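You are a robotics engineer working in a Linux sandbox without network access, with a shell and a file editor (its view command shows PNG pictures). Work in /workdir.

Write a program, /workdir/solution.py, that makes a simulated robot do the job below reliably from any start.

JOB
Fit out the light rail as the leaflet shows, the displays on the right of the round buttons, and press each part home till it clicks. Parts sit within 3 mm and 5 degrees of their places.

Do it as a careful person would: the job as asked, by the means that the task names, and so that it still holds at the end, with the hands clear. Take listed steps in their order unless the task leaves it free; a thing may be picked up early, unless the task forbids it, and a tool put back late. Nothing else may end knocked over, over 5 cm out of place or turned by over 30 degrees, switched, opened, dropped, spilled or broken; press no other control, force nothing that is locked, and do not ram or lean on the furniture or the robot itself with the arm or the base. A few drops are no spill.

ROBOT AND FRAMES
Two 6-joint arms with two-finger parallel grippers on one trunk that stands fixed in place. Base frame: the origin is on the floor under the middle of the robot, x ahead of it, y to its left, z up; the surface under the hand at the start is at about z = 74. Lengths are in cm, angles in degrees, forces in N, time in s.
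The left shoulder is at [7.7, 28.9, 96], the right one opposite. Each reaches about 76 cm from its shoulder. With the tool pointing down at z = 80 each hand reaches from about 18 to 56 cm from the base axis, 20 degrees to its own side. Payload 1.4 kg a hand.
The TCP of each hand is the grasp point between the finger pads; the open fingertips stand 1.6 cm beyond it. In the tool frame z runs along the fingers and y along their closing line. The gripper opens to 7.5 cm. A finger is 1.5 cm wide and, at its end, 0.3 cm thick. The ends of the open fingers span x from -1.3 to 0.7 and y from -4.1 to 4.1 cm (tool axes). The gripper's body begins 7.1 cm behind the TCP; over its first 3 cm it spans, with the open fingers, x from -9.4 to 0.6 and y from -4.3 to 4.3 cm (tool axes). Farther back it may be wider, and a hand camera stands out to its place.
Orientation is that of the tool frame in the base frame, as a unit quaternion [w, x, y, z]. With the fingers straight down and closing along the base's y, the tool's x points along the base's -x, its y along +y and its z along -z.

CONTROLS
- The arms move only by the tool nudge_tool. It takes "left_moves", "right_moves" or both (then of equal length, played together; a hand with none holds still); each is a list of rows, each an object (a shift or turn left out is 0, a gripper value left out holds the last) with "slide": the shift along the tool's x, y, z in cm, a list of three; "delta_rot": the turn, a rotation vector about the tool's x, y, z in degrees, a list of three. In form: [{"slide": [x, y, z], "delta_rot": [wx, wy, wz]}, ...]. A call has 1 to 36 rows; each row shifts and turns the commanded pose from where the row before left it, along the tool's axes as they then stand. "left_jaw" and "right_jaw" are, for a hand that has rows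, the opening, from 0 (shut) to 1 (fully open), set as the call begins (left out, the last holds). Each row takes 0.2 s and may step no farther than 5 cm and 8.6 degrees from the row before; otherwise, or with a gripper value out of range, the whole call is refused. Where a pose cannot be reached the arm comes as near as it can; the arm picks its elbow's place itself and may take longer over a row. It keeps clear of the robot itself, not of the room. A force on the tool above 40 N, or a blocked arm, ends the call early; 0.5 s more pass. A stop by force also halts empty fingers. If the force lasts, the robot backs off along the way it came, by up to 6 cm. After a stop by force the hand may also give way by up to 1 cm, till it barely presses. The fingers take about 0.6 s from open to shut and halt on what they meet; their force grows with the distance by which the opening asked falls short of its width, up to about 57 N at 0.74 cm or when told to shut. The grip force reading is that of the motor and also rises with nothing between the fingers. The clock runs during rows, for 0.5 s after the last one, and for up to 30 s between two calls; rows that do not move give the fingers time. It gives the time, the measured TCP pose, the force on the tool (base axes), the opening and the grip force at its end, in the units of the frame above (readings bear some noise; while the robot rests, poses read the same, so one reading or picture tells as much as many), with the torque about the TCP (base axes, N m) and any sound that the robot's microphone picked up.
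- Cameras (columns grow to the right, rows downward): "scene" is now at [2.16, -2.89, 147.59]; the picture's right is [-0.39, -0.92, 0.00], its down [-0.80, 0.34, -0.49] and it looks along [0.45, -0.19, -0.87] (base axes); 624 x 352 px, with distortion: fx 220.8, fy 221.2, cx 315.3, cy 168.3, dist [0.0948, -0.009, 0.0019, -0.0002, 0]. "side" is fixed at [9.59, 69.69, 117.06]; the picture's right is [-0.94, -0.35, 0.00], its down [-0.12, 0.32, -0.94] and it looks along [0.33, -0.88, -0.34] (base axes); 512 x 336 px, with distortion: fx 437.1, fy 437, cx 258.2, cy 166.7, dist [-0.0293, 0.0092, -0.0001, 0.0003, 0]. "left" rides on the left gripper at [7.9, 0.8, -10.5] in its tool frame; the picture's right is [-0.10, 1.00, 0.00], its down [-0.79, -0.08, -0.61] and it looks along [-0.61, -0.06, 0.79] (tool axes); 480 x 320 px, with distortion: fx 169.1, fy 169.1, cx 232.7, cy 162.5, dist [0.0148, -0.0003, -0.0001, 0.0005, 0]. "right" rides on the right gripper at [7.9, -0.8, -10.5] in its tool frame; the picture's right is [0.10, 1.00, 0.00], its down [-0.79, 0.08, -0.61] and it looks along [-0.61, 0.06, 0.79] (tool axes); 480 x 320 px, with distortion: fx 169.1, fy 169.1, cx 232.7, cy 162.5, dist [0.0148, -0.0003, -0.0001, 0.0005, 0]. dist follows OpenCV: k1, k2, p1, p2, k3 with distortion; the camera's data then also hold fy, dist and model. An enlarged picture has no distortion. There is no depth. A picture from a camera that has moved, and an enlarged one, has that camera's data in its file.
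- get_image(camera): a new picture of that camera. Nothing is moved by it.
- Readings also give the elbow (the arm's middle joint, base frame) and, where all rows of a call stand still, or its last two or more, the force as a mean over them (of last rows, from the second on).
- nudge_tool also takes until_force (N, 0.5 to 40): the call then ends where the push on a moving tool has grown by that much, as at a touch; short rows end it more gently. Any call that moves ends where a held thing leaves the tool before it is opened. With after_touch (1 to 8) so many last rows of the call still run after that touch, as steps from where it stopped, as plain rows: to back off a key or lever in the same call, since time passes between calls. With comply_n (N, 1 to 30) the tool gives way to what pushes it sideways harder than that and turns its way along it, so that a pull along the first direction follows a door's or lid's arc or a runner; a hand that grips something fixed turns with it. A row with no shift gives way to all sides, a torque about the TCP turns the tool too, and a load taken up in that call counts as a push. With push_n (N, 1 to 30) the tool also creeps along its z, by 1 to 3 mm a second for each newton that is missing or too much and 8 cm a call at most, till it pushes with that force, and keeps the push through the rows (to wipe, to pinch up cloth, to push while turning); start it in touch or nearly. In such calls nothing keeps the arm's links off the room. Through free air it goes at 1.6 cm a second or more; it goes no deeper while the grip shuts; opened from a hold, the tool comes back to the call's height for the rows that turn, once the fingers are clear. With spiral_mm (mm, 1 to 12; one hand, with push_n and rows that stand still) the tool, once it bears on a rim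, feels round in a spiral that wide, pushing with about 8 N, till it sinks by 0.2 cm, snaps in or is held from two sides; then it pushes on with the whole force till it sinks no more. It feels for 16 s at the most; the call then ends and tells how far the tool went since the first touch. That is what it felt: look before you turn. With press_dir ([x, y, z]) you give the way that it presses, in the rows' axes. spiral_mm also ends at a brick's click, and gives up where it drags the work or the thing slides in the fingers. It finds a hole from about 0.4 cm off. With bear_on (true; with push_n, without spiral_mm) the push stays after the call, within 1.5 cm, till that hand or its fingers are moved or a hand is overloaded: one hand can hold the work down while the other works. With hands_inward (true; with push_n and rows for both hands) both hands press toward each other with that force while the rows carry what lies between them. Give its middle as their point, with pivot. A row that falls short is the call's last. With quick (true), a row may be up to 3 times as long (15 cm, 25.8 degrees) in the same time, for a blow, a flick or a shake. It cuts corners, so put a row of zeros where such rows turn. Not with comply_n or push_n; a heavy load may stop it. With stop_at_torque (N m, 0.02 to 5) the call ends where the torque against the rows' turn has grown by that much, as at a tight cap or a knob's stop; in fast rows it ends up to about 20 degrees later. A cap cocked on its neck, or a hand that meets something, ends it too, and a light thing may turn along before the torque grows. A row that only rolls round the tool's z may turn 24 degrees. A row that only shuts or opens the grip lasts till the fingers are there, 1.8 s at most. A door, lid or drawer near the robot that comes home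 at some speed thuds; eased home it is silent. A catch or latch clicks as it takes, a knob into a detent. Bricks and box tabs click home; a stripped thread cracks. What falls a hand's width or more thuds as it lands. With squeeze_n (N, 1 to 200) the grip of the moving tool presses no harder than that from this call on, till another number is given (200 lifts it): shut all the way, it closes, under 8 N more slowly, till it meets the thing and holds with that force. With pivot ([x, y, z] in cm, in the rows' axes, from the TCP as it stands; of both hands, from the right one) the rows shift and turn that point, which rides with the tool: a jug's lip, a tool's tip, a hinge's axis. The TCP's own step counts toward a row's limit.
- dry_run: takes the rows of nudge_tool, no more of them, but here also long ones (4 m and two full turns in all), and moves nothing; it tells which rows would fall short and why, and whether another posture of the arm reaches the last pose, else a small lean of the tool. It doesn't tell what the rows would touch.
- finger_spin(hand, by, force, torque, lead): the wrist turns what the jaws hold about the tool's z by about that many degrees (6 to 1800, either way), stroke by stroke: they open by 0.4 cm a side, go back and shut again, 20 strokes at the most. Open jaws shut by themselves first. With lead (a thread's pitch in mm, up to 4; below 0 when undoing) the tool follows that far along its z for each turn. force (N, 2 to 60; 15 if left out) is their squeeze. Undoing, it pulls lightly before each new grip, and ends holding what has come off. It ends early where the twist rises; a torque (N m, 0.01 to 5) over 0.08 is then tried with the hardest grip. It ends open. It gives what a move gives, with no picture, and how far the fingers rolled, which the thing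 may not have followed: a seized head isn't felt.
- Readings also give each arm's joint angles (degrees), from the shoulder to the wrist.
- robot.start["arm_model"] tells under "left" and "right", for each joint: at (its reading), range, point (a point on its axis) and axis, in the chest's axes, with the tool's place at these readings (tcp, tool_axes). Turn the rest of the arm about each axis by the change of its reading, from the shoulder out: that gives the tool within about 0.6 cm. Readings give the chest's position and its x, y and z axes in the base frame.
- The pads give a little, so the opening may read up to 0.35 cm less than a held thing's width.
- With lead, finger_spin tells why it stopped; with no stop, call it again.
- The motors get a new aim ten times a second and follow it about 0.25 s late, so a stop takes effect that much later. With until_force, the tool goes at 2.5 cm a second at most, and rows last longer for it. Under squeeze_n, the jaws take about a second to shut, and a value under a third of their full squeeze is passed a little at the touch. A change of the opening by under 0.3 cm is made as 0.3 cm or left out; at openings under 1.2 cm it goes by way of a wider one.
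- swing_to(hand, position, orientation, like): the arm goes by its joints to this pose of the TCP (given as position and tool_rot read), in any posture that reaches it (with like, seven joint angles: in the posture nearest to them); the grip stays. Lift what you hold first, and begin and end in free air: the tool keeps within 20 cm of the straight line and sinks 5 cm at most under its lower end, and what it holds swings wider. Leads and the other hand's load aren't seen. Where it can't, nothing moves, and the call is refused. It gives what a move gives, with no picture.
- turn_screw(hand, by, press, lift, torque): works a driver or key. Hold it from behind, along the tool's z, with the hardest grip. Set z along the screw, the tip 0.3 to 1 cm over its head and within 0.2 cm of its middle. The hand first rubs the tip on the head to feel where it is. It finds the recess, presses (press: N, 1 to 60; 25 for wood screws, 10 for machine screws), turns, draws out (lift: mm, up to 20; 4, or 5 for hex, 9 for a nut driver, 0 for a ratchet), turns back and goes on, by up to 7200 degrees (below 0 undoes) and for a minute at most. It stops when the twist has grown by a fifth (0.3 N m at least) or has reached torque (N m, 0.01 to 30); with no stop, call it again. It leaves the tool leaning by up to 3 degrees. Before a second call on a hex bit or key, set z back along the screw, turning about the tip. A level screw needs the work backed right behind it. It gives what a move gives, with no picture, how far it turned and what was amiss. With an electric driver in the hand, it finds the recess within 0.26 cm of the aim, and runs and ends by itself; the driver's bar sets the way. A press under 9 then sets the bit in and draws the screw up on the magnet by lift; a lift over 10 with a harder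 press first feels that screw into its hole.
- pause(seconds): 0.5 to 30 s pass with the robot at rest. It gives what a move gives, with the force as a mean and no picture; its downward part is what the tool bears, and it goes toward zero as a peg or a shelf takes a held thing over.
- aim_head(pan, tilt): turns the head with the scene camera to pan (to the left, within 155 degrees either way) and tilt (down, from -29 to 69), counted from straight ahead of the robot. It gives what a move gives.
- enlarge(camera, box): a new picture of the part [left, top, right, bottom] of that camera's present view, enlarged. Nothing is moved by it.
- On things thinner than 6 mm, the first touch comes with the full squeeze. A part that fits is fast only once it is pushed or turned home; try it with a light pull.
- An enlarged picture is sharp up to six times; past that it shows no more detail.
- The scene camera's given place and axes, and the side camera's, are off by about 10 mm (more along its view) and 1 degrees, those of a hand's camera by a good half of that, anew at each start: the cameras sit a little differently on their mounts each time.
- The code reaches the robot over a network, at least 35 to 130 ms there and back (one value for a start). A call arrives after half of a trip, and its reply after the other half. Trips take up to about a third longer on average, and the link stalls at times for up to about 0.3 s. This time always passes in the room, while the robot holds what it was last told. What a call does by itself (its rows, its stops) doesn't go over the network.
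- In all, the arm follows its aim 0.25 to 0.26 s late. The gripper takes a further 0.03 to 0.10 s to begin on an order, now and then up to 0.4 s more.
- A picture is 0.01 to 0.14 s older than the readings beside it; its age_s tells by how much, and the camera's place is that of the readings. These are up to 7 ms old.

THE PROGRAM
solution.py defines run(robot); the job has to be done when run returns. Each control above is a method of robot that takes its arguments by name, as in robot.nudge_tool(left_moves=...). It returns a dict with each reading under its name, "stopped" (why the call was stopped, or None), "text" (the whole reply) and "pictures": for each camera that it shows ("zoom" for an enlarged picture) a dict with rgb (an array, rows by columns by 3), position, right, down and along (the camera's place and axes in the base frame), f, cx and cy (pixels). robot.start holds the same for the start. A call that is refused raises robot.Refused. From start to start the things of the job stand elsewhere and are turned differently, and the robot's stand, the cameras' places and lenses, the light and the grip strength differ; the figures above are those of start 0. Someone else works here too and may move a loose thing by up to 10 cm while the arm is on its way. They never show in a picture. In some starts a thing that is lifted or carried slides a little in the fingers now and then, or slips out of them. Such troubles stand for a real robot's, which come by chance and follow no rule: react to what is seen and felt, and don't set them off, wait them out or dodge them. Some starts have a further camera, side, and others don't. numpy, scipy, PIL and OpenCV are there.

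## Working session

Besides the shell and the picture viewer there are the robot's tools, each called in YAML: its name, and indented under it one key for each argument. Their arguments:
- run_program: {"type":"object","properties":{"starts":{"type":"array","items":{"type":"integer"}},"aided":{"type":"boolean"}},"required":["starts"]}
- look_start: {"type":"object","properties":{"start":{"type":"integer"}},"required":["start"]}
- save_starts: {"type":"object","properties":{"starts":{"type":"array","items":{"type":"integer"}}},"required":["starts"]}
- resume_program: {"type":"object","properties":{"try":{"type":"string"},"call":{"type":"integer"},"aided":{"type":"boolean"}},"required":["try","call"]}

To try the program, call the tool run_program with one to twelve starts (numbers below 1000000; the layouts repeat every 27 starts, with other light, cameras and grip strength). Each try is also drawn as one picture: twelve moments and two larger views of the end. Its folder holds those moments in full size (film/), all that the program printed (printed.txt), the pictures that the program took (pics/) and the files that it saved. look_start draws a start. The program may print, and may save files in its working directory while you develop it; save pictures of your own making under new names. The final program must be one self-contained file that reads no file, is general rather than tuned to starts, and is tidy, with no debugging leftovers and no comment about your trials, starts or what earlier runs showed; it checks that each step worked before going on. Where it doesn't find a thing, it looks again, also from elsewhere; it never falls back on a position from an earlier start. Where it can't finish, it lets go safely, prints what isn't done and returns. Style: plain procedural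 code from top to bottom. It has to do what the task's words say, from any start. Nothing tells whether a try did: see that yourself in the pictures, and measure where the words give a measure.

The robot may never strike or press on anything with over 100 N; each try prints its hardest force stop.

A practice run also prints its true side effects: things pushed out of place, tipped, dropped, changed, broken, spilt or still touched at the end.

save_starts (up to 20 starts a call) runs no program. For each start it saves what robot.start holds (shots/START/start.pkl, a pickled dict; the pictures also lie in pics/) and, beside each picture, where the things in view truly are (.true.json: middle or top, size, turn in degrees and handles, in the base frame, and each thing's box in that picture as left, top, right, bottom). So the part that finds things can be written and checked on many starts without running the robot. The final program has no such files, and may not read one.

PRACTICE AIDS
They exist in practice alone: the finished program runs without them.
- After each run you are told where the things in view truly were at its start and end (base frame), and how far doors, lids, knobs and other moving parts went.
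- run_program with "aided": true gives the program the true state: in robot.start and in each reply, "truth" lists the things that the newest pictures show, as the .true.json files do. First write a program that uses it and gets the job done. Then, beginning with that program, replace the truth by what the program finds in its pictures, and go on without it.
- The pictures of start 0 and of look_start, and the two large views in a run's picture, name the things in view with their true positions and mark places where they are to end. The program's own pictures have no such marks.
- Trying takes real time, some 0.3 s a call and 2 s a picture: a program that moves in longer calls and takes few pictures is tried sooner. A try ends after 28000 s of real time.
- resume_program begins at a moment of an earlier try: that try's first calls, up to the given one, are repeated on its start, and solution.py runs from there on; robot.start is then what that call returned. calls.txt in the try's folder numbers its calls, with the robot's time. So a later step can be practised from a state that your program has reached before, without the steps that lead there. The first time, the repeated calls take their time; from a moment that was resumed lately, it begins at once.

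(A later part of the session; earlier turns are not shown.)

```bash
cd /workdir && wc -l src/*.py && cat src/pc_do.py
```

```text
   61 src/p1_geom.py
   52 src/p2_shapes.py
  152 src/p3_pic.py
  138 src/p4_fit.py
  182 src/p5_find.py
   83 src/p6_arm.py
   74 src/p7_hand.py
  142 src/p8_move.py
  139 src/p9_survey.py
   99 src/pa_cal.py
  108 src/pb_plan.py
  352 src/pc_do.py
  165 src/pd_job.py
 1747 total
# ---------------------------------------------------------------- taking a part

PLAY = np.array([1, 0.2, 1, 3, 5, 3])
# A small and a large slide in the fingers: how much better it must fit, its spread, and the (x, z, pitch) to try.
SLIDES = [(0.15, 0.2 * PLAY, [(-0.25, -0.2, 0), (0, 0, 0), (0.25, 0.2, 0)]),
          (0.33, np.array([1, 0.05, 1, 0.7, 12, 0.7]), list(product((-0.6, 0, 0.6), (-0.3, 0.5), (-12, 0, 12))))]


def leaning_poses(hand, point, leans, rolls):
    """Tool poses at a point, leant outward from the arm's base and rolled."""
    facing = frame(point, (0, 0, heading(point - arm_base(hand))))
    return np.array([facing @ frame(degrees=(0, -lean, 0)) @ frame(degrees=(0, 0, roll)) @ DOWN
                     for lean, roll in product(leans, rolls)])


def seek(cell, hand, part):
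    """The best match of a loose part in the hand's camera, near its known place or else farther off; or None."""
    shape, centre = part["shape"], middle(part["shape"], part["pose"])
    others, tumbled = all_things(cell, part), shape["name"] in cell["tumbled"]
    match = locate_part(look(cell, hand, centre, 2.4), shape, centre, 3, others, 0.4, tumbled)
    if match is None or match["share"] < 0.6:
        match = locate_part(look(cell, hand), shape, centre, 12, others, 0.4, tumbled)
        if match is not None:
            centre = middle(shape, match["pose"])
            match = locate_part(look(cell, hand, centre, 2.4), shape, centre, 3, others, 0.4, tumbled)
    return match


def inspect(cell, hand, part, like=DOWN):
    """Find a loose part from steeply above, with the tool turned much like a given pose, or else from another side."""
    shape, centre = part["shape"], middle(part["shape"], part["pose"])
    tools = leaning_poses(hand, centre, range(-15, 61, 15), range(-100, 101, 20))
    tools = np.concatenate([tools @ frame(back) for back in ((-0.7, 0, -11), (3.5, 0, -9))])
    eyes = (tools @ cell[hand]["mount"])[:, :3, 3] - centre
    eyes /= norm(eyes, axis=1, keepdims=True)
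    room = clearance(tools, hand_spheres(OPENING), all_things(cell, part))
    spare = reach_margin(cell, hand, tools)
    alike = (tools[:, :3, :3] * like[:3, :3]).sum(axis=(1, 2))
    merit = 5 * eyes[:, 2] + 0.3 * alike + np.minimum(spare, 6) + 5 * np.minimum(room, 2)
    make_way(cell, hand)
    set_jaws(cell, hand, OPENING)
    for _ in range(2):
        best = np.argmax(merit)
        if room[best] < 0.8 or spare[best] < -25:
            break
        travel(cell, hand, tools[best])
        match = seek(cell, hand, part)
        if match is not None:
            trace("  seen", twist(inv(part["pose"]) @ nearest_twin(shape, match["pose"], part["pose"])), match["quality"], match["share"])
            shift = norm(middle(shape, match["pose"]) - centre)
            part["seen by"] = [] if shift > 3 else [hand] + (part["seen by"] if shift < 0.6 else [])
            part["pose"] = match["pose"]
            return True
        merit -= 5 * ramp(eyes @ eyes[best], 0.85, 0.95)
    return False


def holding(cell, plan):
    return abs(cell[plan["hand"]]["jaws"] + 0.1 - grip_width(plan["part"]["shape"], plan["grasp"])) < 0.4


def push(cell, hand, force, steps=(STILL,) * 8, **options):
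    """Press straight down with a force."""
    nudge(cell, hand, steps, push_n=force, press_dir=(-tool_pose(cell, hand)[2, :3]).tolist(), **options)


def lower(cell, hand):
    """Sink gently till the hand, or what it holds, bears on something."""
    for _ in range(12):
        height = cell[hand]["read"][2, 3]
        push(cell, hand, 4, [STILL] * 20)
        trace("  lower", height - cell[hand]["read"][2, 3], last()[hand + "_wrist_force"])
        if height - cell[hand]["read"][2, 3] < 1.2:
            return


def lift(cell, hand, height):
    move(cell, hand, raised(tool_pose(cell, hand), height), 0.8, 2)


def let_go(cell, hand, part=None):
    """Open the jaws as wide as there is room for, and draw back."""
    tool, others = tool_pose(cell, hand), all_things(cell, part)
    widths = np.minimum(cell[hand]["jaws"] + JAW_GAP + np.arange(0, 2.1, 0.5), OPENING)
    room = np.array([clearance(tool[None], hand_spheres(width), others, -np.inf)[0] for width in widths])
    set_jaws(cell, hand, widths[room > min(room[0], 0.8) - 0.05].max())
    move(cell, hand, hover_pose(tool_pose(cell, hand)))


def track_held(cell, plan, view, doubt):
    """Measure the part's pose in the fingers; only a clearly better fit is taken for a slide."""
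    tool = tool_pose(cell, plan["hand"])
    things, pivot = [(plan["part"]["shape"], tool @ plan["held"])], tool @ frame(PAD)
    fit = fit_edges([view], things, pivot, doubt * PLAY, (0.35, 0.2, 0.12, 0.1))
    trace("  held", twist(inv(pivot) @ fit["motion"] @ pivot), fit["share"], fit["count"])
    for gain, spread, slides in SLIDES:
        if fit["share"] < 0.92 - gain:
            fits = [fit_edges([view], things, pivot, spread, (0.1 + gain, 0.2, 0.15, 0.1),
                              start=pivot @ frame((x, 0, z), (0, pitch, 0)) @ inv(pivot)) for x, z, pitch in slides]
            merits = [one["share"] - 0.1 * norm(twist(inv(pivot) @ one["motion"] @ pivot) / spread) for one in fits]
            slid = fits[np.argmax(merits)]
            trace("  slid", gain, twist(inv(pivot) @ slid["motion"] @ pivot), slid["share"], slid["count"])
            if slid["share"] > max(fit["share"] + gain, 0.6):
                fit = slid
    plan["held"] = inv(tool) @ fit["motion"] @ tool @ plan["held"]


def look_at_held(cell, plan):
    return look(cell, plan["hand"], middle(plan["part"]["shape"], tool_pose(cell, plan["hand"]) @ plan["held"]))


def grip(cell, plan, tool):
    """Come down to a tool pose, shut the jaws on the part and lift it. Returns whether the hand holds it."""
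    hand = plan["hand"]
    set_jaws(cell, hand, grip_width(plan["part"]["shape"], plan["grasp"]) + JAW_GAP)
    if move(cell, hand, raised(tool, 1.2) @ frame((0, 0, -1)), tolerance=0.4):
        move(cell, hand, tool, 0.7, 0.2)
        trace("  at", twist(inv(tool) @ tool_pose(cell, hand)), last()[hand + "_wrist_force"])
        set_jaws(cell, hand, 0)
    trace("  shut", cell[hand]["jaws"])
    plan["held"] = frame((inv(tool_pose(cell, hand)) @ tool)[:3, 3] * [1, 0, 1]) @ inv(plan["grasp"])
    if holding(cell, plan):
        move(cell, hand, raised(tool, 1.5), 0.7)
        move(cell, hand, hover_pose(tool))
    if holding(cell, plan):
        track_held(cell, plan, look_at_held(cell, plan), 0.25)
    return holding(cell, plan)


def take(cell, plan):
    """Check that the part still lies as seen, grip it and lift it. Returns whether the hand holds it."""
    hand, part, grasp, source = plan["hand"], plan["part"], plan["grasp"], plan["source"]
    shape, centre = part["shape"], middle(part["shape"], source)
    if not travel(cell, hand, hover_pose(source @ grasp)):
        return False
    fit = fit_edges([look(cell, hand, centre)], [(shape, source)], frame(centre),
                    np.array([0.17, 0.17, 0.3, 0.3, 0.3, 1.5]), (0.6, 0.35, 0.2, 0.15), all_things(cell, part))
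    trace("  check", twist(inv(frame(centre)) @ fit["motion"] @ frame(centre)), fit["share"])
    if fit["share"] > 0.55:
        source = fit["motion"] @ source
    elif part["seen by"][:2] != [hand, hand]:
        return False
    return grip(cell, plan, source @ grasp)


def set_down(cell, plan, target):
    """Stand the held part on the table. Returns whether it stayed in the fingers till then."""
    hand, part = plan["hand"], plan["part"]
    travel(cell, hand, hover_pose(target @ inv(plan["held"])), (part["shape"], plan["held"]))
    if not holding(cell, plan):
        return False
    track_held(cell, plan, look_at_held(cell, plan), 0.1)
    move(cell, hand, raised(target @ inv(plan["held"]), 0.9))
    if not holding(cell, plan):
        return False
    lower(cell, hand)
    trace("  down", twist(inv(target) @ tool_pose(cell, hand) @ plan["held"]), last()[hand + "_wrist_force"])
    let_go(cell, hand, part)
    part["pose"] = target
    return True


# ---------------------------------------------------------------- shifting a part that can't be gripped

def touching_pose(cell, hand, point, others):
    """The handiest pose of the shut hand that has its lowest tip at a point, or None."""
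    tools = np.array([tool @ frame((0.3 + 0.8 * np.clip(8 * tool[2, 0], -1, 1), 0, -1.5))
                      for tool in leaning_poses(hand, point, range(0, 71, 5), range(-90, 91, 15))])
    spare = reach_margin(cell, hand, np.array([tools, raised(tools, 2.5), hover_pose(tools)])).min(axis=0)
    room = clearance(tools, hand_spheres(0), others)
    best = np.argmax(0.15 * np.minimum(spare, 10) + 4 * np.minimum(room, 0.8) - tools[:, 2, 2])
    return tools[best] if spare[best] > 1 and room[best] > 0.15 else None


def drag(cell, part):
    """Draw a part on the table into better reach or into the open, with the shut fingers laid over its far edge."""
    shape, others = part["shape"], all_things(cell, part)
    centre, ways = middle(shape, part["pose"]), lathe([(1, 0)])
    hand = nearest_hand(centre)
    ends = centre + 5 * ways
    awkward = np.maximum(norm((ends - arm_base(hand))[:, :2], axis=1) - 45, 0) + np.maximum(30 - ends[:, 0], 0)
    spheres = part_spheres(shape, part["pose"])
    room = np.array([clearance(np.array([frame(length * way) for way in ways]), spheres, others, -np.inf)
                     for length in (1.5, 3, 5)])
    way = ways[np.argmax(np.minimum(room.min(axis=0), 1.5) + 0.05 * room[-1] - 0.55 * awkward)]
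    to_edge = np.min((shape["high"] - shape["low"]) / 2 / (np.abs(way @ part["pose"][:3, :3]) + 1e-6))
    top = moved(part["pose"], shape["body"])[:, 2].max()
    tools = (touching_pose(cell, hand, np.r_[(centre - offset * way)[:2], top], others)
             for offset in np.arange(to_edge + 1.2, -0.6 * to_edge, -0.4))
    tool = next((tool for tool in tools if tool is not None), None)
    trace("  drag", way, None if tool is None else (tool[:3, 3] - centre, solve_joints(hand, tool)))
    if tool is None:
        return
    cell["tumbled"].add(shape["name"])
    make_way(cell, hand)
    set_jaws(cell, hand, 0)
    if travel(cell, hand, hover_pose(tool)) and move(cell, hand, raised(tool, 0.6), tolerance=0.3):
        push(cell, hand, 2)
        push(cell, hand, 2, straight(inv(tool) @ frame(5.5 * way) @ tool, 0.4))
        part["pose"] = frame(4 * way) @ part["pose"]
    lift(cell, hand, 4)


def pluck(cell, part, lengthwise=False):
    """Grip a part that rests askew or on the rail by its outline alone, and lay it on the mat."""
    others = all_things(cell, part)
    points, spots = find_stray(cell, part["shape"], others), free_spots(cell, part)
    if points is None or not spots:
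        return
    centre = points.mean(axis=0)
    hand, base = nearest_hand(centre), arm_base(nearest_hand(centre))
    choices = product(range(0, 360, 10), np.arange(-0.4, 1.3, 0.2), (-8, 0, 8), range(-30, 31, 10))
    tools = np.array([frame(centre, (0, 0, yaw)) @ frame((0, 0, rise), (roll, pitch, 0)) @ DOWN @ frame(-PAD)
                      for yaw, rise, roll, pitch in choices])
    widths = np.ptp(points[::10] @ turn((0, 0, 90 * lengthwise)) @ tools[:, :3, 1].T, axis=0)
    room = np.min([clearance(tools, hand_spheres(opening), others) for opening in (2, 4.5, OPENING)], axis=0)
    spare = np.minimum(reach_margin(cell, hand, tools), reach_margin(cell, hand, raised(tools, 5)))
    merit = 20 * np.minimum(room, 0.15) + np.minimum(spare, 4) - 2 * widths - 2 * tools[:, 2, 3] - 4 * tools[:, 2, 2]
    tool = come_over(cell, hand, tools[np.argmax(merit)], OPENING)
    trace("  pluck", centre, [x[np.argmax(merit)] for x in (widths, room, spare)], twist(tools[np.argmax(merit)] @ DOWN))
    if tool is None:
        return
    if move(cell, hand, raised(tool, 2), tolerance=0.4) and move(cell, hand, tool, 0.7, 0.15):
        set_jaws(cell, hand, 0)
    lift(cell, hand, 5)
    trace("  plucked", cell[hand]["jaws"])
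    if cell[hand]["loaded"]:
        goals = np.array([spot @ frame((0, 0, 6), (0, 0, heading(spot[:3, 3] - base) - heading(centre - base)))
                          for spot in spots]) @ frame(-centre) @ tool
        travel(cell, hand, goals[np.argmax(reach_margin(cell, hand, goals))], (part["shape"], inv(tool) @ part["pose"]))
        lower(cell, hand)
        let_go(cell, hand, part)


# ---------------------------------------------------------------- fitting a part

def sight_rail(cell, views, place, seen, doubt, blockers):
    """Where the pictures show a place on the rail that was last seen at a given pose."""
    things = [(shape, seen @ inv(place) @ pose) for shape, pose in fixed_things(cell)]
    spread = doubt * np.array([1, 1, 1, 2, 2, 2])
    fit = fit_edges(views, things, seen, spread, (doubt + 0.15, 0.25, 0.15, 0.1), blockers)
    trace("  rail", twist(inv(place) @ fit["motion"] @ seen), fit["share"], fit["count"])
    return fit["motion"] @ seen


def come_over(cell, hand, tool, opening):
    """Hover over a tool pose. Returns it, shifted to suit where the hand's camera sees the rail; or None."""
    make_way(cell, hand)
    set_jaws(cell, hand, opening)
    if not travel(cell, hand, hover_pose(tool)):
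        return None
    place = frame(moved(tool, (0, 0, 2)))
    views = [look(cell, hand), look(cell, hand, place[:3, 3])]
    return frame((sight_rail(cell, views, place, place, 0.3, loose_things(cell)) - place)[:3, 3]) @ tool


def sight_seat(cell, plan, doubt):
    """Measure the held part and its seat in the same pictures. Returns how far the part is beside and above home."""
    hand, shape, place = plan["hand"], plan["part"]["shape"], plan["target"]
    views = [look(cell, hand), look(cell, hand, moved(place, (0, 0, 1)))]
    track_held(cell, plan, views[1], 0.06)
    pose = tool_pose(cell, hand) @ plan["held"]
    blockers = [(shape, pose), (shape, pose @ frame((0, 0, -PLUG)))] + loose_things(cell, plan["part"])
    plan["seen"] = sight_rail(cell, views, place, plan["seen"], doubt, blockers)
    trace("  off", twist(inv(plan["seen"]) @ pose))
    offset = (inv(plan["seen"]) @ pose)[:3, 3]
    return norm(offset[:2]), offset[2]


def line_up(cell, plan):
    """Bring the held part just above its seat by eye. Returns whether it is there."""
    hand, shape, plan["seen"] = plan["hand"], plan["part"]["shape"], plan["target"]
    hover = hover_pose(raised(plan["target"], 1) @ inv(plan["held"]))
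    if not (travel(cell, hand, hover, (shape, plan["held"])) and holding(cell, plan)):
        return False
    sight_seat(cell, plan, 0.4)
    for height in (2.3, PLUG + 0.5, PLUG + 0.4, PLUG + 0.4):
        if not (move(cell, hand, raised(plan["seen"], height) @ inv(plan["held"]), 1) and holding(cell, plan)):
            return False
        beside, above = sight_seat(cell, plan, 0.08)
        if above < PLUG + 0.7 and beside < 0.1:
            break
    if above > COVER["high"][2] and shape["high"][0] > 2:  # A long part may have caught on its neighbour's top.
        step = 0.15 * plan["seen"][:3, 0] @ tool_pose(cell, hand)[:3, :3]
        push(cell, hand, 4, [frame(way * step) for way in [-1] * 3 + [1] * 6 + [-1] * 3])
        trace("  wiggled", twist(inv(plan["seen"]) @ tool_pose(cell, hand) @ plan["held"]), last()[hand + "_wrist_force"])
    return beside < 0.45


def sits_in(cell, plan):
    return holding(cell, plan) and max(sight_seat(cell, plan, 0.3)) < 0.55


def insert(cell, plan):
    """Push the held part into its seat. Returns whether it went in; cell["clicked"] tells if it is home."""
    hand = plan["hand"]
    for _ in range(2):
        cell["clicked"] = False
        if not line_up(cell, plan):
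            return False
        upright = tool_pose(cell, hand)[2, 2] < -0.9
        push(cell, hand, 14)
        trace("  pushed", twist(inv(plan["seen"]) @ tool_pose(cell, hand) @ plan["held"]), last()[hand + "_wrist_force"], extra(cell))
        if not cell["clicked"] and (upright or not sits_in(cell, plan)):
            push(cell, hand, 26, spiral_mm=6)
            trace("  spiral", twist(inv(plan["seen"]) @ tool_pose(cell, hand) @ plan["held"]), last()[hand + "_wrist_force"], extra(cell))
        push(cell, hand, 3, [STILL] * 4)
        if cell["clicked"] or sits_in(cell, plan):
            return True
        lift(cell, hand, 2)
    return False


def press_home(cell, seat):
    """Press on the part in a seat with the shut fingertips, clear of its button, till it clicks."""
    point = moved(seat["pose"], (1.0 if len(seat["shape"]["marks"]) == 2 else 0, 0, seat["shape"]["high"][2]))
    hand = nearest_hand(point)
    tool = touching_pose(cell, hand, point, fixed_things(cell, seat) + cell["obstacles"])
    tool = None if tool is None else come_over(cell, hand, tool, 0)
    if tool is None:
        return
    cell["clicked"], seat["shaken"] = seat["clicked"] and not seat["shaken"], False
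    if move(cell, hand, raised(tool, 1.2), tolerance=0.25):
        for force in (20, 30, 30):
            push(cell, hand, force)
            trace("  pressed", force, (tool_pose(cell, hand) - tool)[:3, 3], last()[hand + "_wrist_force"])
            if cell["clicked"]:
                break
    lift(cell, hand, 3.5)
    seat["clicked"] |= cell["clicked"]


def fit_part(cell, plan, seat):
    """Put the held part into its seat. Returns whether it clicked; if not, the hand holds it again where it can."""
    hand, part = plan["hand"], plan["part"]
    if not insert(cell, plan):
        return False
    tool = tool_pose(cell, hand)
    let_go(cell, hand, part)
    cell["loose"] = [other for other in cell["loose"] if other is not part]
    seat.update(filled=True, clicked=cell["clicked"], shaken=False)
    if not seat["clicked"] or "module" in part["shape"]["name"]:  # A module can click while one end still stands proud.
        press_home(cell, seat)
    if not seat["clicked"]:
        make_way(cell, hand)
        if travel(cell, hand, hover_pose(tool)):
            grip(cell, plan, tool)
        cell["loose"].append(part)
    seat["filled"] = seat["clicked"]
    return seat["filled"]
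```

```bash
cd /workdir && cat src/pd_job.py && cat src/p9_survey.py
```

```text
# ---------------------------------------------------------------- the job

ROUNDS = 5
AWKWARD = 9.5
HEAD_AIMS = [(-5, 55), (-15, 60), (5, 50)]


def look_over(cell):
    """Park both hands, check the seats that are in doubt and survey the bench anew."""
    for hand in SIDES:
        park(cell, hand)
    view, finished = scene_views(cell)[1], not open_seats(cell)
    cell["upset"] = False
    for seat in cell["seats"]:
        in_doubt = seat["filled"] and (finished or seat["shaken"])
        if in_doubt and presence(view, seat) < (-0.1 if seat["shape"]["colour"] in HUES else 0.18):
            trace("GONE", seat["shape"]["name"], presence(view, seat))
            seat["filled"] = False
            cell["tumbled"].add(seat["shape"]["name"])
    survey(cell, view)
    trace("SURVEY", [(p["shape"]["name"], twist(p["pose"]).round().tolist()) for p in cell["loose"] if p["shape"]["name"] in cell["tumbled"]])


def perched_parts(cell):
    return [part for part in cell["loose"] if part.get("perched")]


def take_stock(cell):
    """Look the bench over, and take off whatever has fallen on the rail."""
    look_over(cell)
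    for attempt in range(3):
        if perched_parts(cell):
            part = perched_parts(cell)[-(attempt // 2)]
            cell["tumbled"].add(part["shape"]["name"])
            pluck(cell, part, attempt == 1)
            look_over(cell)


def search_by_hand(cell, shape):
    """Look over the bench with the hands' cameras for a part that the scene camera doesn't show."""
    cell["tumbled"].add(shape["name"])
    for y, x in product((-48, -28, -8, 16, 40), (68, 50, 32)):
        part = {"shape": shape, "pose": frame((x, y, TABLE + PLUG)), "seen by": []}
        if inspect(cell, nearest_hand((x, y)), part):
            cell["loose"].append(part)
            return


def carry(cell, plan, seat):
    """Carry out one leg of a plan. If the part slips away on it, cell["upset"] is set."""
    if take(cell, plan):
        if plan["final"] and fit_part(cell, plan, seat):
            trace("DONE", seat["shape"]["name"])
            return
        if holding(cell, plan) and set_down(cell, plan, plan["source" if plan["final"] else "target"]):
            return
    if "held" in plan:
        trace("LOST")
        let_go(cell, plan["hand"], plan["part"])
        cell["upset"] = True


def fill_seat(cell, seat, patient):
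    """Bring a part to the seat and press it home. If patient, one that lies awkwardly is left for later."""
    shape, mishaps, misfits = seat["shape"], [], 0
    for _ in range(12):
        if any(norm((part["pose"] - seat["pose"])[:2, 3]) < 7 for part in perched_parts(cell)):
            return
        plans = [plan_transfer(cell, part, seat["pose"]) for part in cell["loose"]
                 if part["shape"] is shape and not part.get("perched")]
        plan = min(plans, key=lambda option: option["cost"], default=None)
        if plan is None or (patient and plan["cost"] > AWKWARD and shape["name"] not in cell["tumbled"]):
            return
        part, centre = plan["part"], middle(shape, plan["part"]["pose"])
        hand = plan["hand"] if np.isfinite(plan["cost"]) else nearest_hand(centre)
        stuck = sum(norm(centre - place) < 2.5 for place in mishaps)
        if stuck in (2, 4):
            (pluck if stuck == 2 else drag)(cell, part)
            cell["upset"] = True
        elif inspect(cell, hand, part, plan["source"] @ plan["grasp"]):
            plan = plan_transfer(cell, part, seat["pose"])
            trace(shape["name"], plan["hand"], plan["cost"], plan["final"], tilts(plan), plan["source"][:2, 3], plan["target"][:2, 3])
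            if np.isinf(plan["cost"]):
                mishaps.append(centre)
                drag(cell, part)
            elif part["seen by"][:1] == [plan["hand"]]:
                carry(cell, plan, seat)
                misfits += "seen" in plan and not cell["upset"]
        else:
            trace("UNSEEN", shape["name"])
            cell["upset"] = True
        if cell["upset"]:
            mishaps.append(centre)
            cell["tumbled"].add(shape["name"])
            take_stock(cell)
        if seat["filled"] or misfits == 2 or stuck > 4:
            return


def must_wait(cell, seat, patient):
    """The beacon needs the controller; a module would hem in a cover's open seat beside it."""
    near = [other["shape"] for other in open_seats(cell) if norm((other["pose"] - seat["pose"])[:2, 3]) < 5.5]
    if seat["shape"] is BEACON:
        return any(shape is CONTROLLER for shape in near)
    return patient and seat["shape"] is not COVER and any(shape is COVER for shape in near)


def prepare(cell):
    """Find the rail, the leaflet and the parts, and calibrate both hands. Returns what went wrong, or None."""
    for hand in SIDES:
        park(cell, hand)
    for pan, tilt in HEAD_AIMS:
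        cell["robot"].aim_head(pan=pan, tilt=tilt)
        cell["scene error"] = np.eye(4)
        wide, sharp = scene_views(cell)
        modules = find_rail(cell, wide, sharp) and find_leaflet(cell, wide)
        if modules:
            break
    else:
        return "the rail or the leaflet can't be made out"
    cell["seats"] = list_seats(cell, modules)
    survey(cell, sharp)
    for hand in SIDES:
        if not (calibrate(cell, hand, 0) or calibrate(cell, hand, 3)):
            return f"the {hand} hand's camera can't make out the rail"
        trace(True, cell[hand]["errors"])
    return None


def fit_out(cell):
    """Fill the seats round by round, till every part has clicked and is seen in its place."""
    for round_number in range(ROUNDS):
        for seat in cell["seats"]:
            if not seat["filled"] and not must_wait(cell, seat, round_number < ROUNDS - 2):
                if round_number and not any(part["shape"] is seat["shape"] for part in cell["loose"]):
                    search_by_hand(cell, seat["shape"])
                fill_seat(cell, seat, round_number == 0)
        if not open_seats(cell):
            for seat in cell["seats"]:
                if seat["shaken"] and seat["shape"] is not CONTROLLER:  # The controller is pressed through the beacon.
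                    press_home(cell, seat)
        take_stock(cell)
        if not open_seats(cell):
            return None
    return "not every part could be found, reached and pressed home"


def run(robot):
    cell = new_cell(robot)
    try:
        trouble = prepare(cell) or fit_out(cell)
    except robot.Refused as refusal:
        trouble = f"the robot refused a call ({refusal})"
    for hand in SIDES:
        if cell[hand]["loaded"]:
            lower(cell, hand)
            let_go(cell, hand)
    trace("OPEN", trouble)
    if trouble:
        missing = ", ".join(seat["shape"]["name"] for seat in open_seats(cell)) if cell["seats"] else "all parts"
        print(f"Not done: {trouble}. Still to be fitted: {missing}.")
    else:
        print("Done: every part has clicked home on the rail.")


# ---------------------------------------------------------------- surveying the bench

def mat_pixels(view):
    """Pixels of the middle of the bench, most of which show the mat."""
    pixels = project(view, [(x, y, TABLE) for x in np.arange(28, 62, 0.5) for y in np.arange(-40, 35, 0.5)])[0]
    return sample(view["rgb"], pixels[in_sight(view, pixels)][None])


def balanced_gains(picture, pose):
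    return white_balance(mat_pixels(make_view(picture, pose, np.ones(3, np.float32))))


def scene_views(cell, zoom=4):
    """The scene camera's view, and a sharper one of the bench that is joined from enlarged pictures."""
    picture = cell["robot"].get_image(camera="scene")["pictures"]["scene"]
    pose = cell["scene error"] @ camera_pose(picture)
    gains = balanced_gains(picture, pose)
    wide = make_view(picture, pose, gains)
    size = np.array(wide["hidden"].shape[::-1]) // zoom
    aim = project(dict(wide, pose=camera_pose(picture)), WORK_CENTRE - [1, 8, 0])[0]
    corner = np.round(aim - size * [1.4, 0.95]).astype(int)
    warp = np.array([[zoom, 0, -zoom * corner[0]], [0, zoom, -zoom * corner[1]], [0, 0, 1.0]])
    extent = tuple(int(pixels) for pixels in zoom * size * [2.8, 1.9])
    blurred = cv2.warpAffine(wide["rgb"], warp[:2], extent)
    sharp = dict(wide, rgb=blurred.copy(), lens=warp @ wide["lens"], hidden=np.zeros(extent[::-1], np.uint8))
    for place in product(range(3), range(2)):
        start = corner + np.round(0.9 * size * place).astype(int)
        reply = cell["robot"].enlarge(camera="scene", box=np.r_[start, start + size].tolist())
        tile = make_view(reply["pictures"]["zoom"], pose, gains)
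        onto = (sharp["lens"] @ inv(tile["lens"]))[:2]
        rgb = cv2.warpAffine(tile["rgb"], onto, extent)
        filled = cv2.warpAffine(np.ones(tile["hidden"].shape, np.float32), onto, extent) > 0.999
        sharp["rgb"][filled] = rgb[filled] * np.median((blurred[filled] + 1) / (rgb[filled] + 1), axis=0)
    return wide, sharp


def find_rail(cell, wide, sharp):
    """Find the rail, and take its being level on the table to correct the scene camera."""
    pivot = frame(WORK_CENTRE, (0, 0, -90))
    guess = pivot @ frame((-RAIL_SPAN / 2, 0, 0))
    for spread, tries in (([14, 8, 1, 0.01, 0.01, 8], 50000), ([16, 10, 1.5, 0.01, 0.01, 30], 300000)):
        rough = search_rail(wide, guess, pivot, np.array(spread), tries) @ guess
        fit = fit_edges([sharp], [(RAIL, rough)], rough @ frame((RAIL_SPAN / 2, 0, 0)),
                        np.array([1, 1, 1, 0.1, 1, 2]), (0.8, 0.5, 0.3, 0.25))
        if fit["share"] > 0.65:
            seen = fit["motion"] @ rough
            cell["rail"] = frame((*seen[:2, 3], TABLE + RAIL_HEIGHT), (0, 0, heading(seen[:, 0])))
            cell["scene error"] = cell["rail"] @ inv(seen)
            wide["pose"] = sharp["pose"] = cell["scene error"] @ sharp["pose"]
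            return True
    return False


def find_leaflet(cell, wide):
    """Find the leaflet behind the rail, and return the modules in the order in which it shows them."""
    paper = cv2.morphologyEx(wide["rgb"][..., 0], cv2.MORPH_CLOSE, np.ones((5, 5)))
    paper = ramp(paper / np.percentile(mat_pixels(wide)[..., 0], 80), 0.9, 1.6) - 0.4
    pivot = cell["rail"] @ frame((RAIL_SPAN / 2, 21, -RAIL_HEIGHT))
    grid = np.array([(x, 0, z) for x in np.arange(-23.25, 23.3, 1.5) for z in np.arange(-2.25, 32.3, 1.5)])
    inset = np.minimum(grid - LEAFLET["low"], LEAFLET["high"] - grid)[:, ::2].min(axis=1)
    rim, weights, guess = grid[inset < 3], np.sign(inset[inset < 3]), pivot @ LEAFLET_LEAN
    spread = np.array([10, 5, 0.1, 1, 0.3, 15])
    pose = search_bright(wide, paper, moved(guess, rim), weights, pivot, spread, 30000) @ guess
    cell["obstacles"] = [(DECK, np.eye(4)), (LEAFLET, pose), (LEAFLET_STAND, pose @ inv(LEAFLET_LEAN))]
    contrast = 2 * np.mean(sample(paper, project(wide, moved(pose, rim[None]))[0]) * weights)
    page = np.array([[(x, 0, z) for x in np.arange(-20, 20, 0.3)] for z in np.arange(2, 29, 0.3)])
    page = sample(wide["rgb"], project(wide, moved(pose, page))[0])
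    peaks = [cv2.minMaxLoc(cv2.blur(likeness(page, module["colour"]), (9, 5))) for module in MODULES]
    trace("leaflet", contrast, min(peak[1] for peak in peaks))
    if contrast < 0.2 or min(peak[1] for peak in peaks) < 0.4:
        return None
    return [MODULES[index] for index in np.argsort([peak[3][0] for peak in peaks])]


def presence(view, seat):
    """How much a picture speaks for (up to 1) or against (down to -1) a seat holding its part."""
    shape = seat["shape"]
    near = patch(view, middle(shape, seat["pose"]), 6)
    labels, maps = sketch(near, shape, seat["pose"]), evidence(near, shape)
    covered = sum(likeness(near["rgb"], colour) for colour in HUES if colour != shape["colour"]) > 0.5
    covered = cv2.morphologyEx(np.uint8(covered), cv2.MORPH_OPEN, np.ones((7, 7)))
    return np.where(covered, 0.25, np.choose(labels, [0] + maps[:5]))[(labels > 0) & (labels != 4)].mean()


def find_stray(cell, shape, others):
    """Points that fill the outline of a part that rests askew or on the rail, level with its middle; or None."""
    view = cell["bench"]
    sign, alike = likeness(view["rgb"], shape["colour"]) > 0.5, [thing for thing in others if thing[0] is not RAIL]
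    if shape["colour"] in HUES:
        alike = [(other, pose) for other, pose in alike if other is shape or "colour" not in other]
    else:
        change = np.log((view["rgb"] + 20) / (cell["first look"] + 20))
        sign &= np.abs(change - np.median(change)).max(axis=2) > 0.12
    sign &= without(view, alike, 0.5)["hidden"] == 0
    count, labels = cv2.connectedComponents(np.uint8(cv2.blur(np.float32(sign), (9, 9)) > 0.5))
    blobs = []
    for label in range(1, count):
        filled = np.zeros_like(view["hidden"])
        paint(filled, np.argwhere(labels == label)[:, ::-1])
        pixels = np.argwhere(filled)[:, ::-1]
        centre = on_level(view, pixels.mean(axis=0), TABLE + 1.5)
        size = len(pixels) * (project(view, centre)[1] / view["lens"][0, 0]) ** 2
        in_reach = norm((centre - arm_base(nearest_hand(centre)))[:2]) < 74
        if in_reach and np.prod((shape["high"] - shape["low"])[:2]) / 3 < size < 70:
            blobs.append(pixels)
    if not blobs:
        return None
    pixels, levels = max(blobs, key=len), np.arange(TABLE + 9, TABLE, -0.1)
    ray = np.array([frame(on_level(view, pixels.mean(axis=0), level)) for level in levels])
    return on_level(view, pixels, levels[np.argmax(clearance(raised(ray, -0.6), POINT, others) < 0.6)])


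def survey(cell, sharp):
    """Note where the parts for the open seats lie, and where the mat is free of anything else."""
    mat = np.uint8(likeness(cv2.blur(sharp["rgb"], (5, 5)), "mat") > 0.5)
    mat = cv2.morphologyEx(mat, cv2.MORPH_OPEN, np.ones((9, 9)))
    _, labels, stats, _ = cv2.connectedComponentsWithStats(mat)
    bench = np.zeros_like(mat)
    paint(bench, np.argwhere(labels == 1 + np.argmax(stats[1:, cv2.CC_STAT_AREA]))[:, ::-1])
    cell.setdefault("first look", sharp["rgb"])
    cell["bench"], cell["loose"] = dict(sharp, hidden=1 - bench), []
    missing = []
    for shape in MODULES + [BEACON, TERMINATOR, CONTROLLER, COVER]:
        wanted = sum(seat["shape"] is shape for seat in open_seats(cell))
        if wanted:
            others = all_things(cell)
            area = without(cell["bench"], others)["hidden"] == 0
            matches = find_parts(sharp, shape, others, area, shape["name"] in cell["tumbled"])[:wanted]
            cell["loose"] += [{"shape": shape, "pose": match["pose"], "seen by": []} for match in matches]
            missing += [shape] * (wanted - len(matches))
    for shape in missing:
        points, rest = find_stray(cell, shape, all_things(cell)), resting_poses(shape)[0]
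        trace("STRAY", shape["name"], None if points is None else points.mean(axis=0))
        if points is not None:
            pose = frame(points.mean(axis=0) - middle(shape, rest)) @ rest
            cell["loose"].append({"shape": shape, "pose": pose, "seen by": [], "perched": points[0, 2] > TABLE + 2})
    cell["mat"] = dict(sharp, hidden=1 - (mat | without(sharp, loose_things(cell), 0.8)["hidden"]))
```

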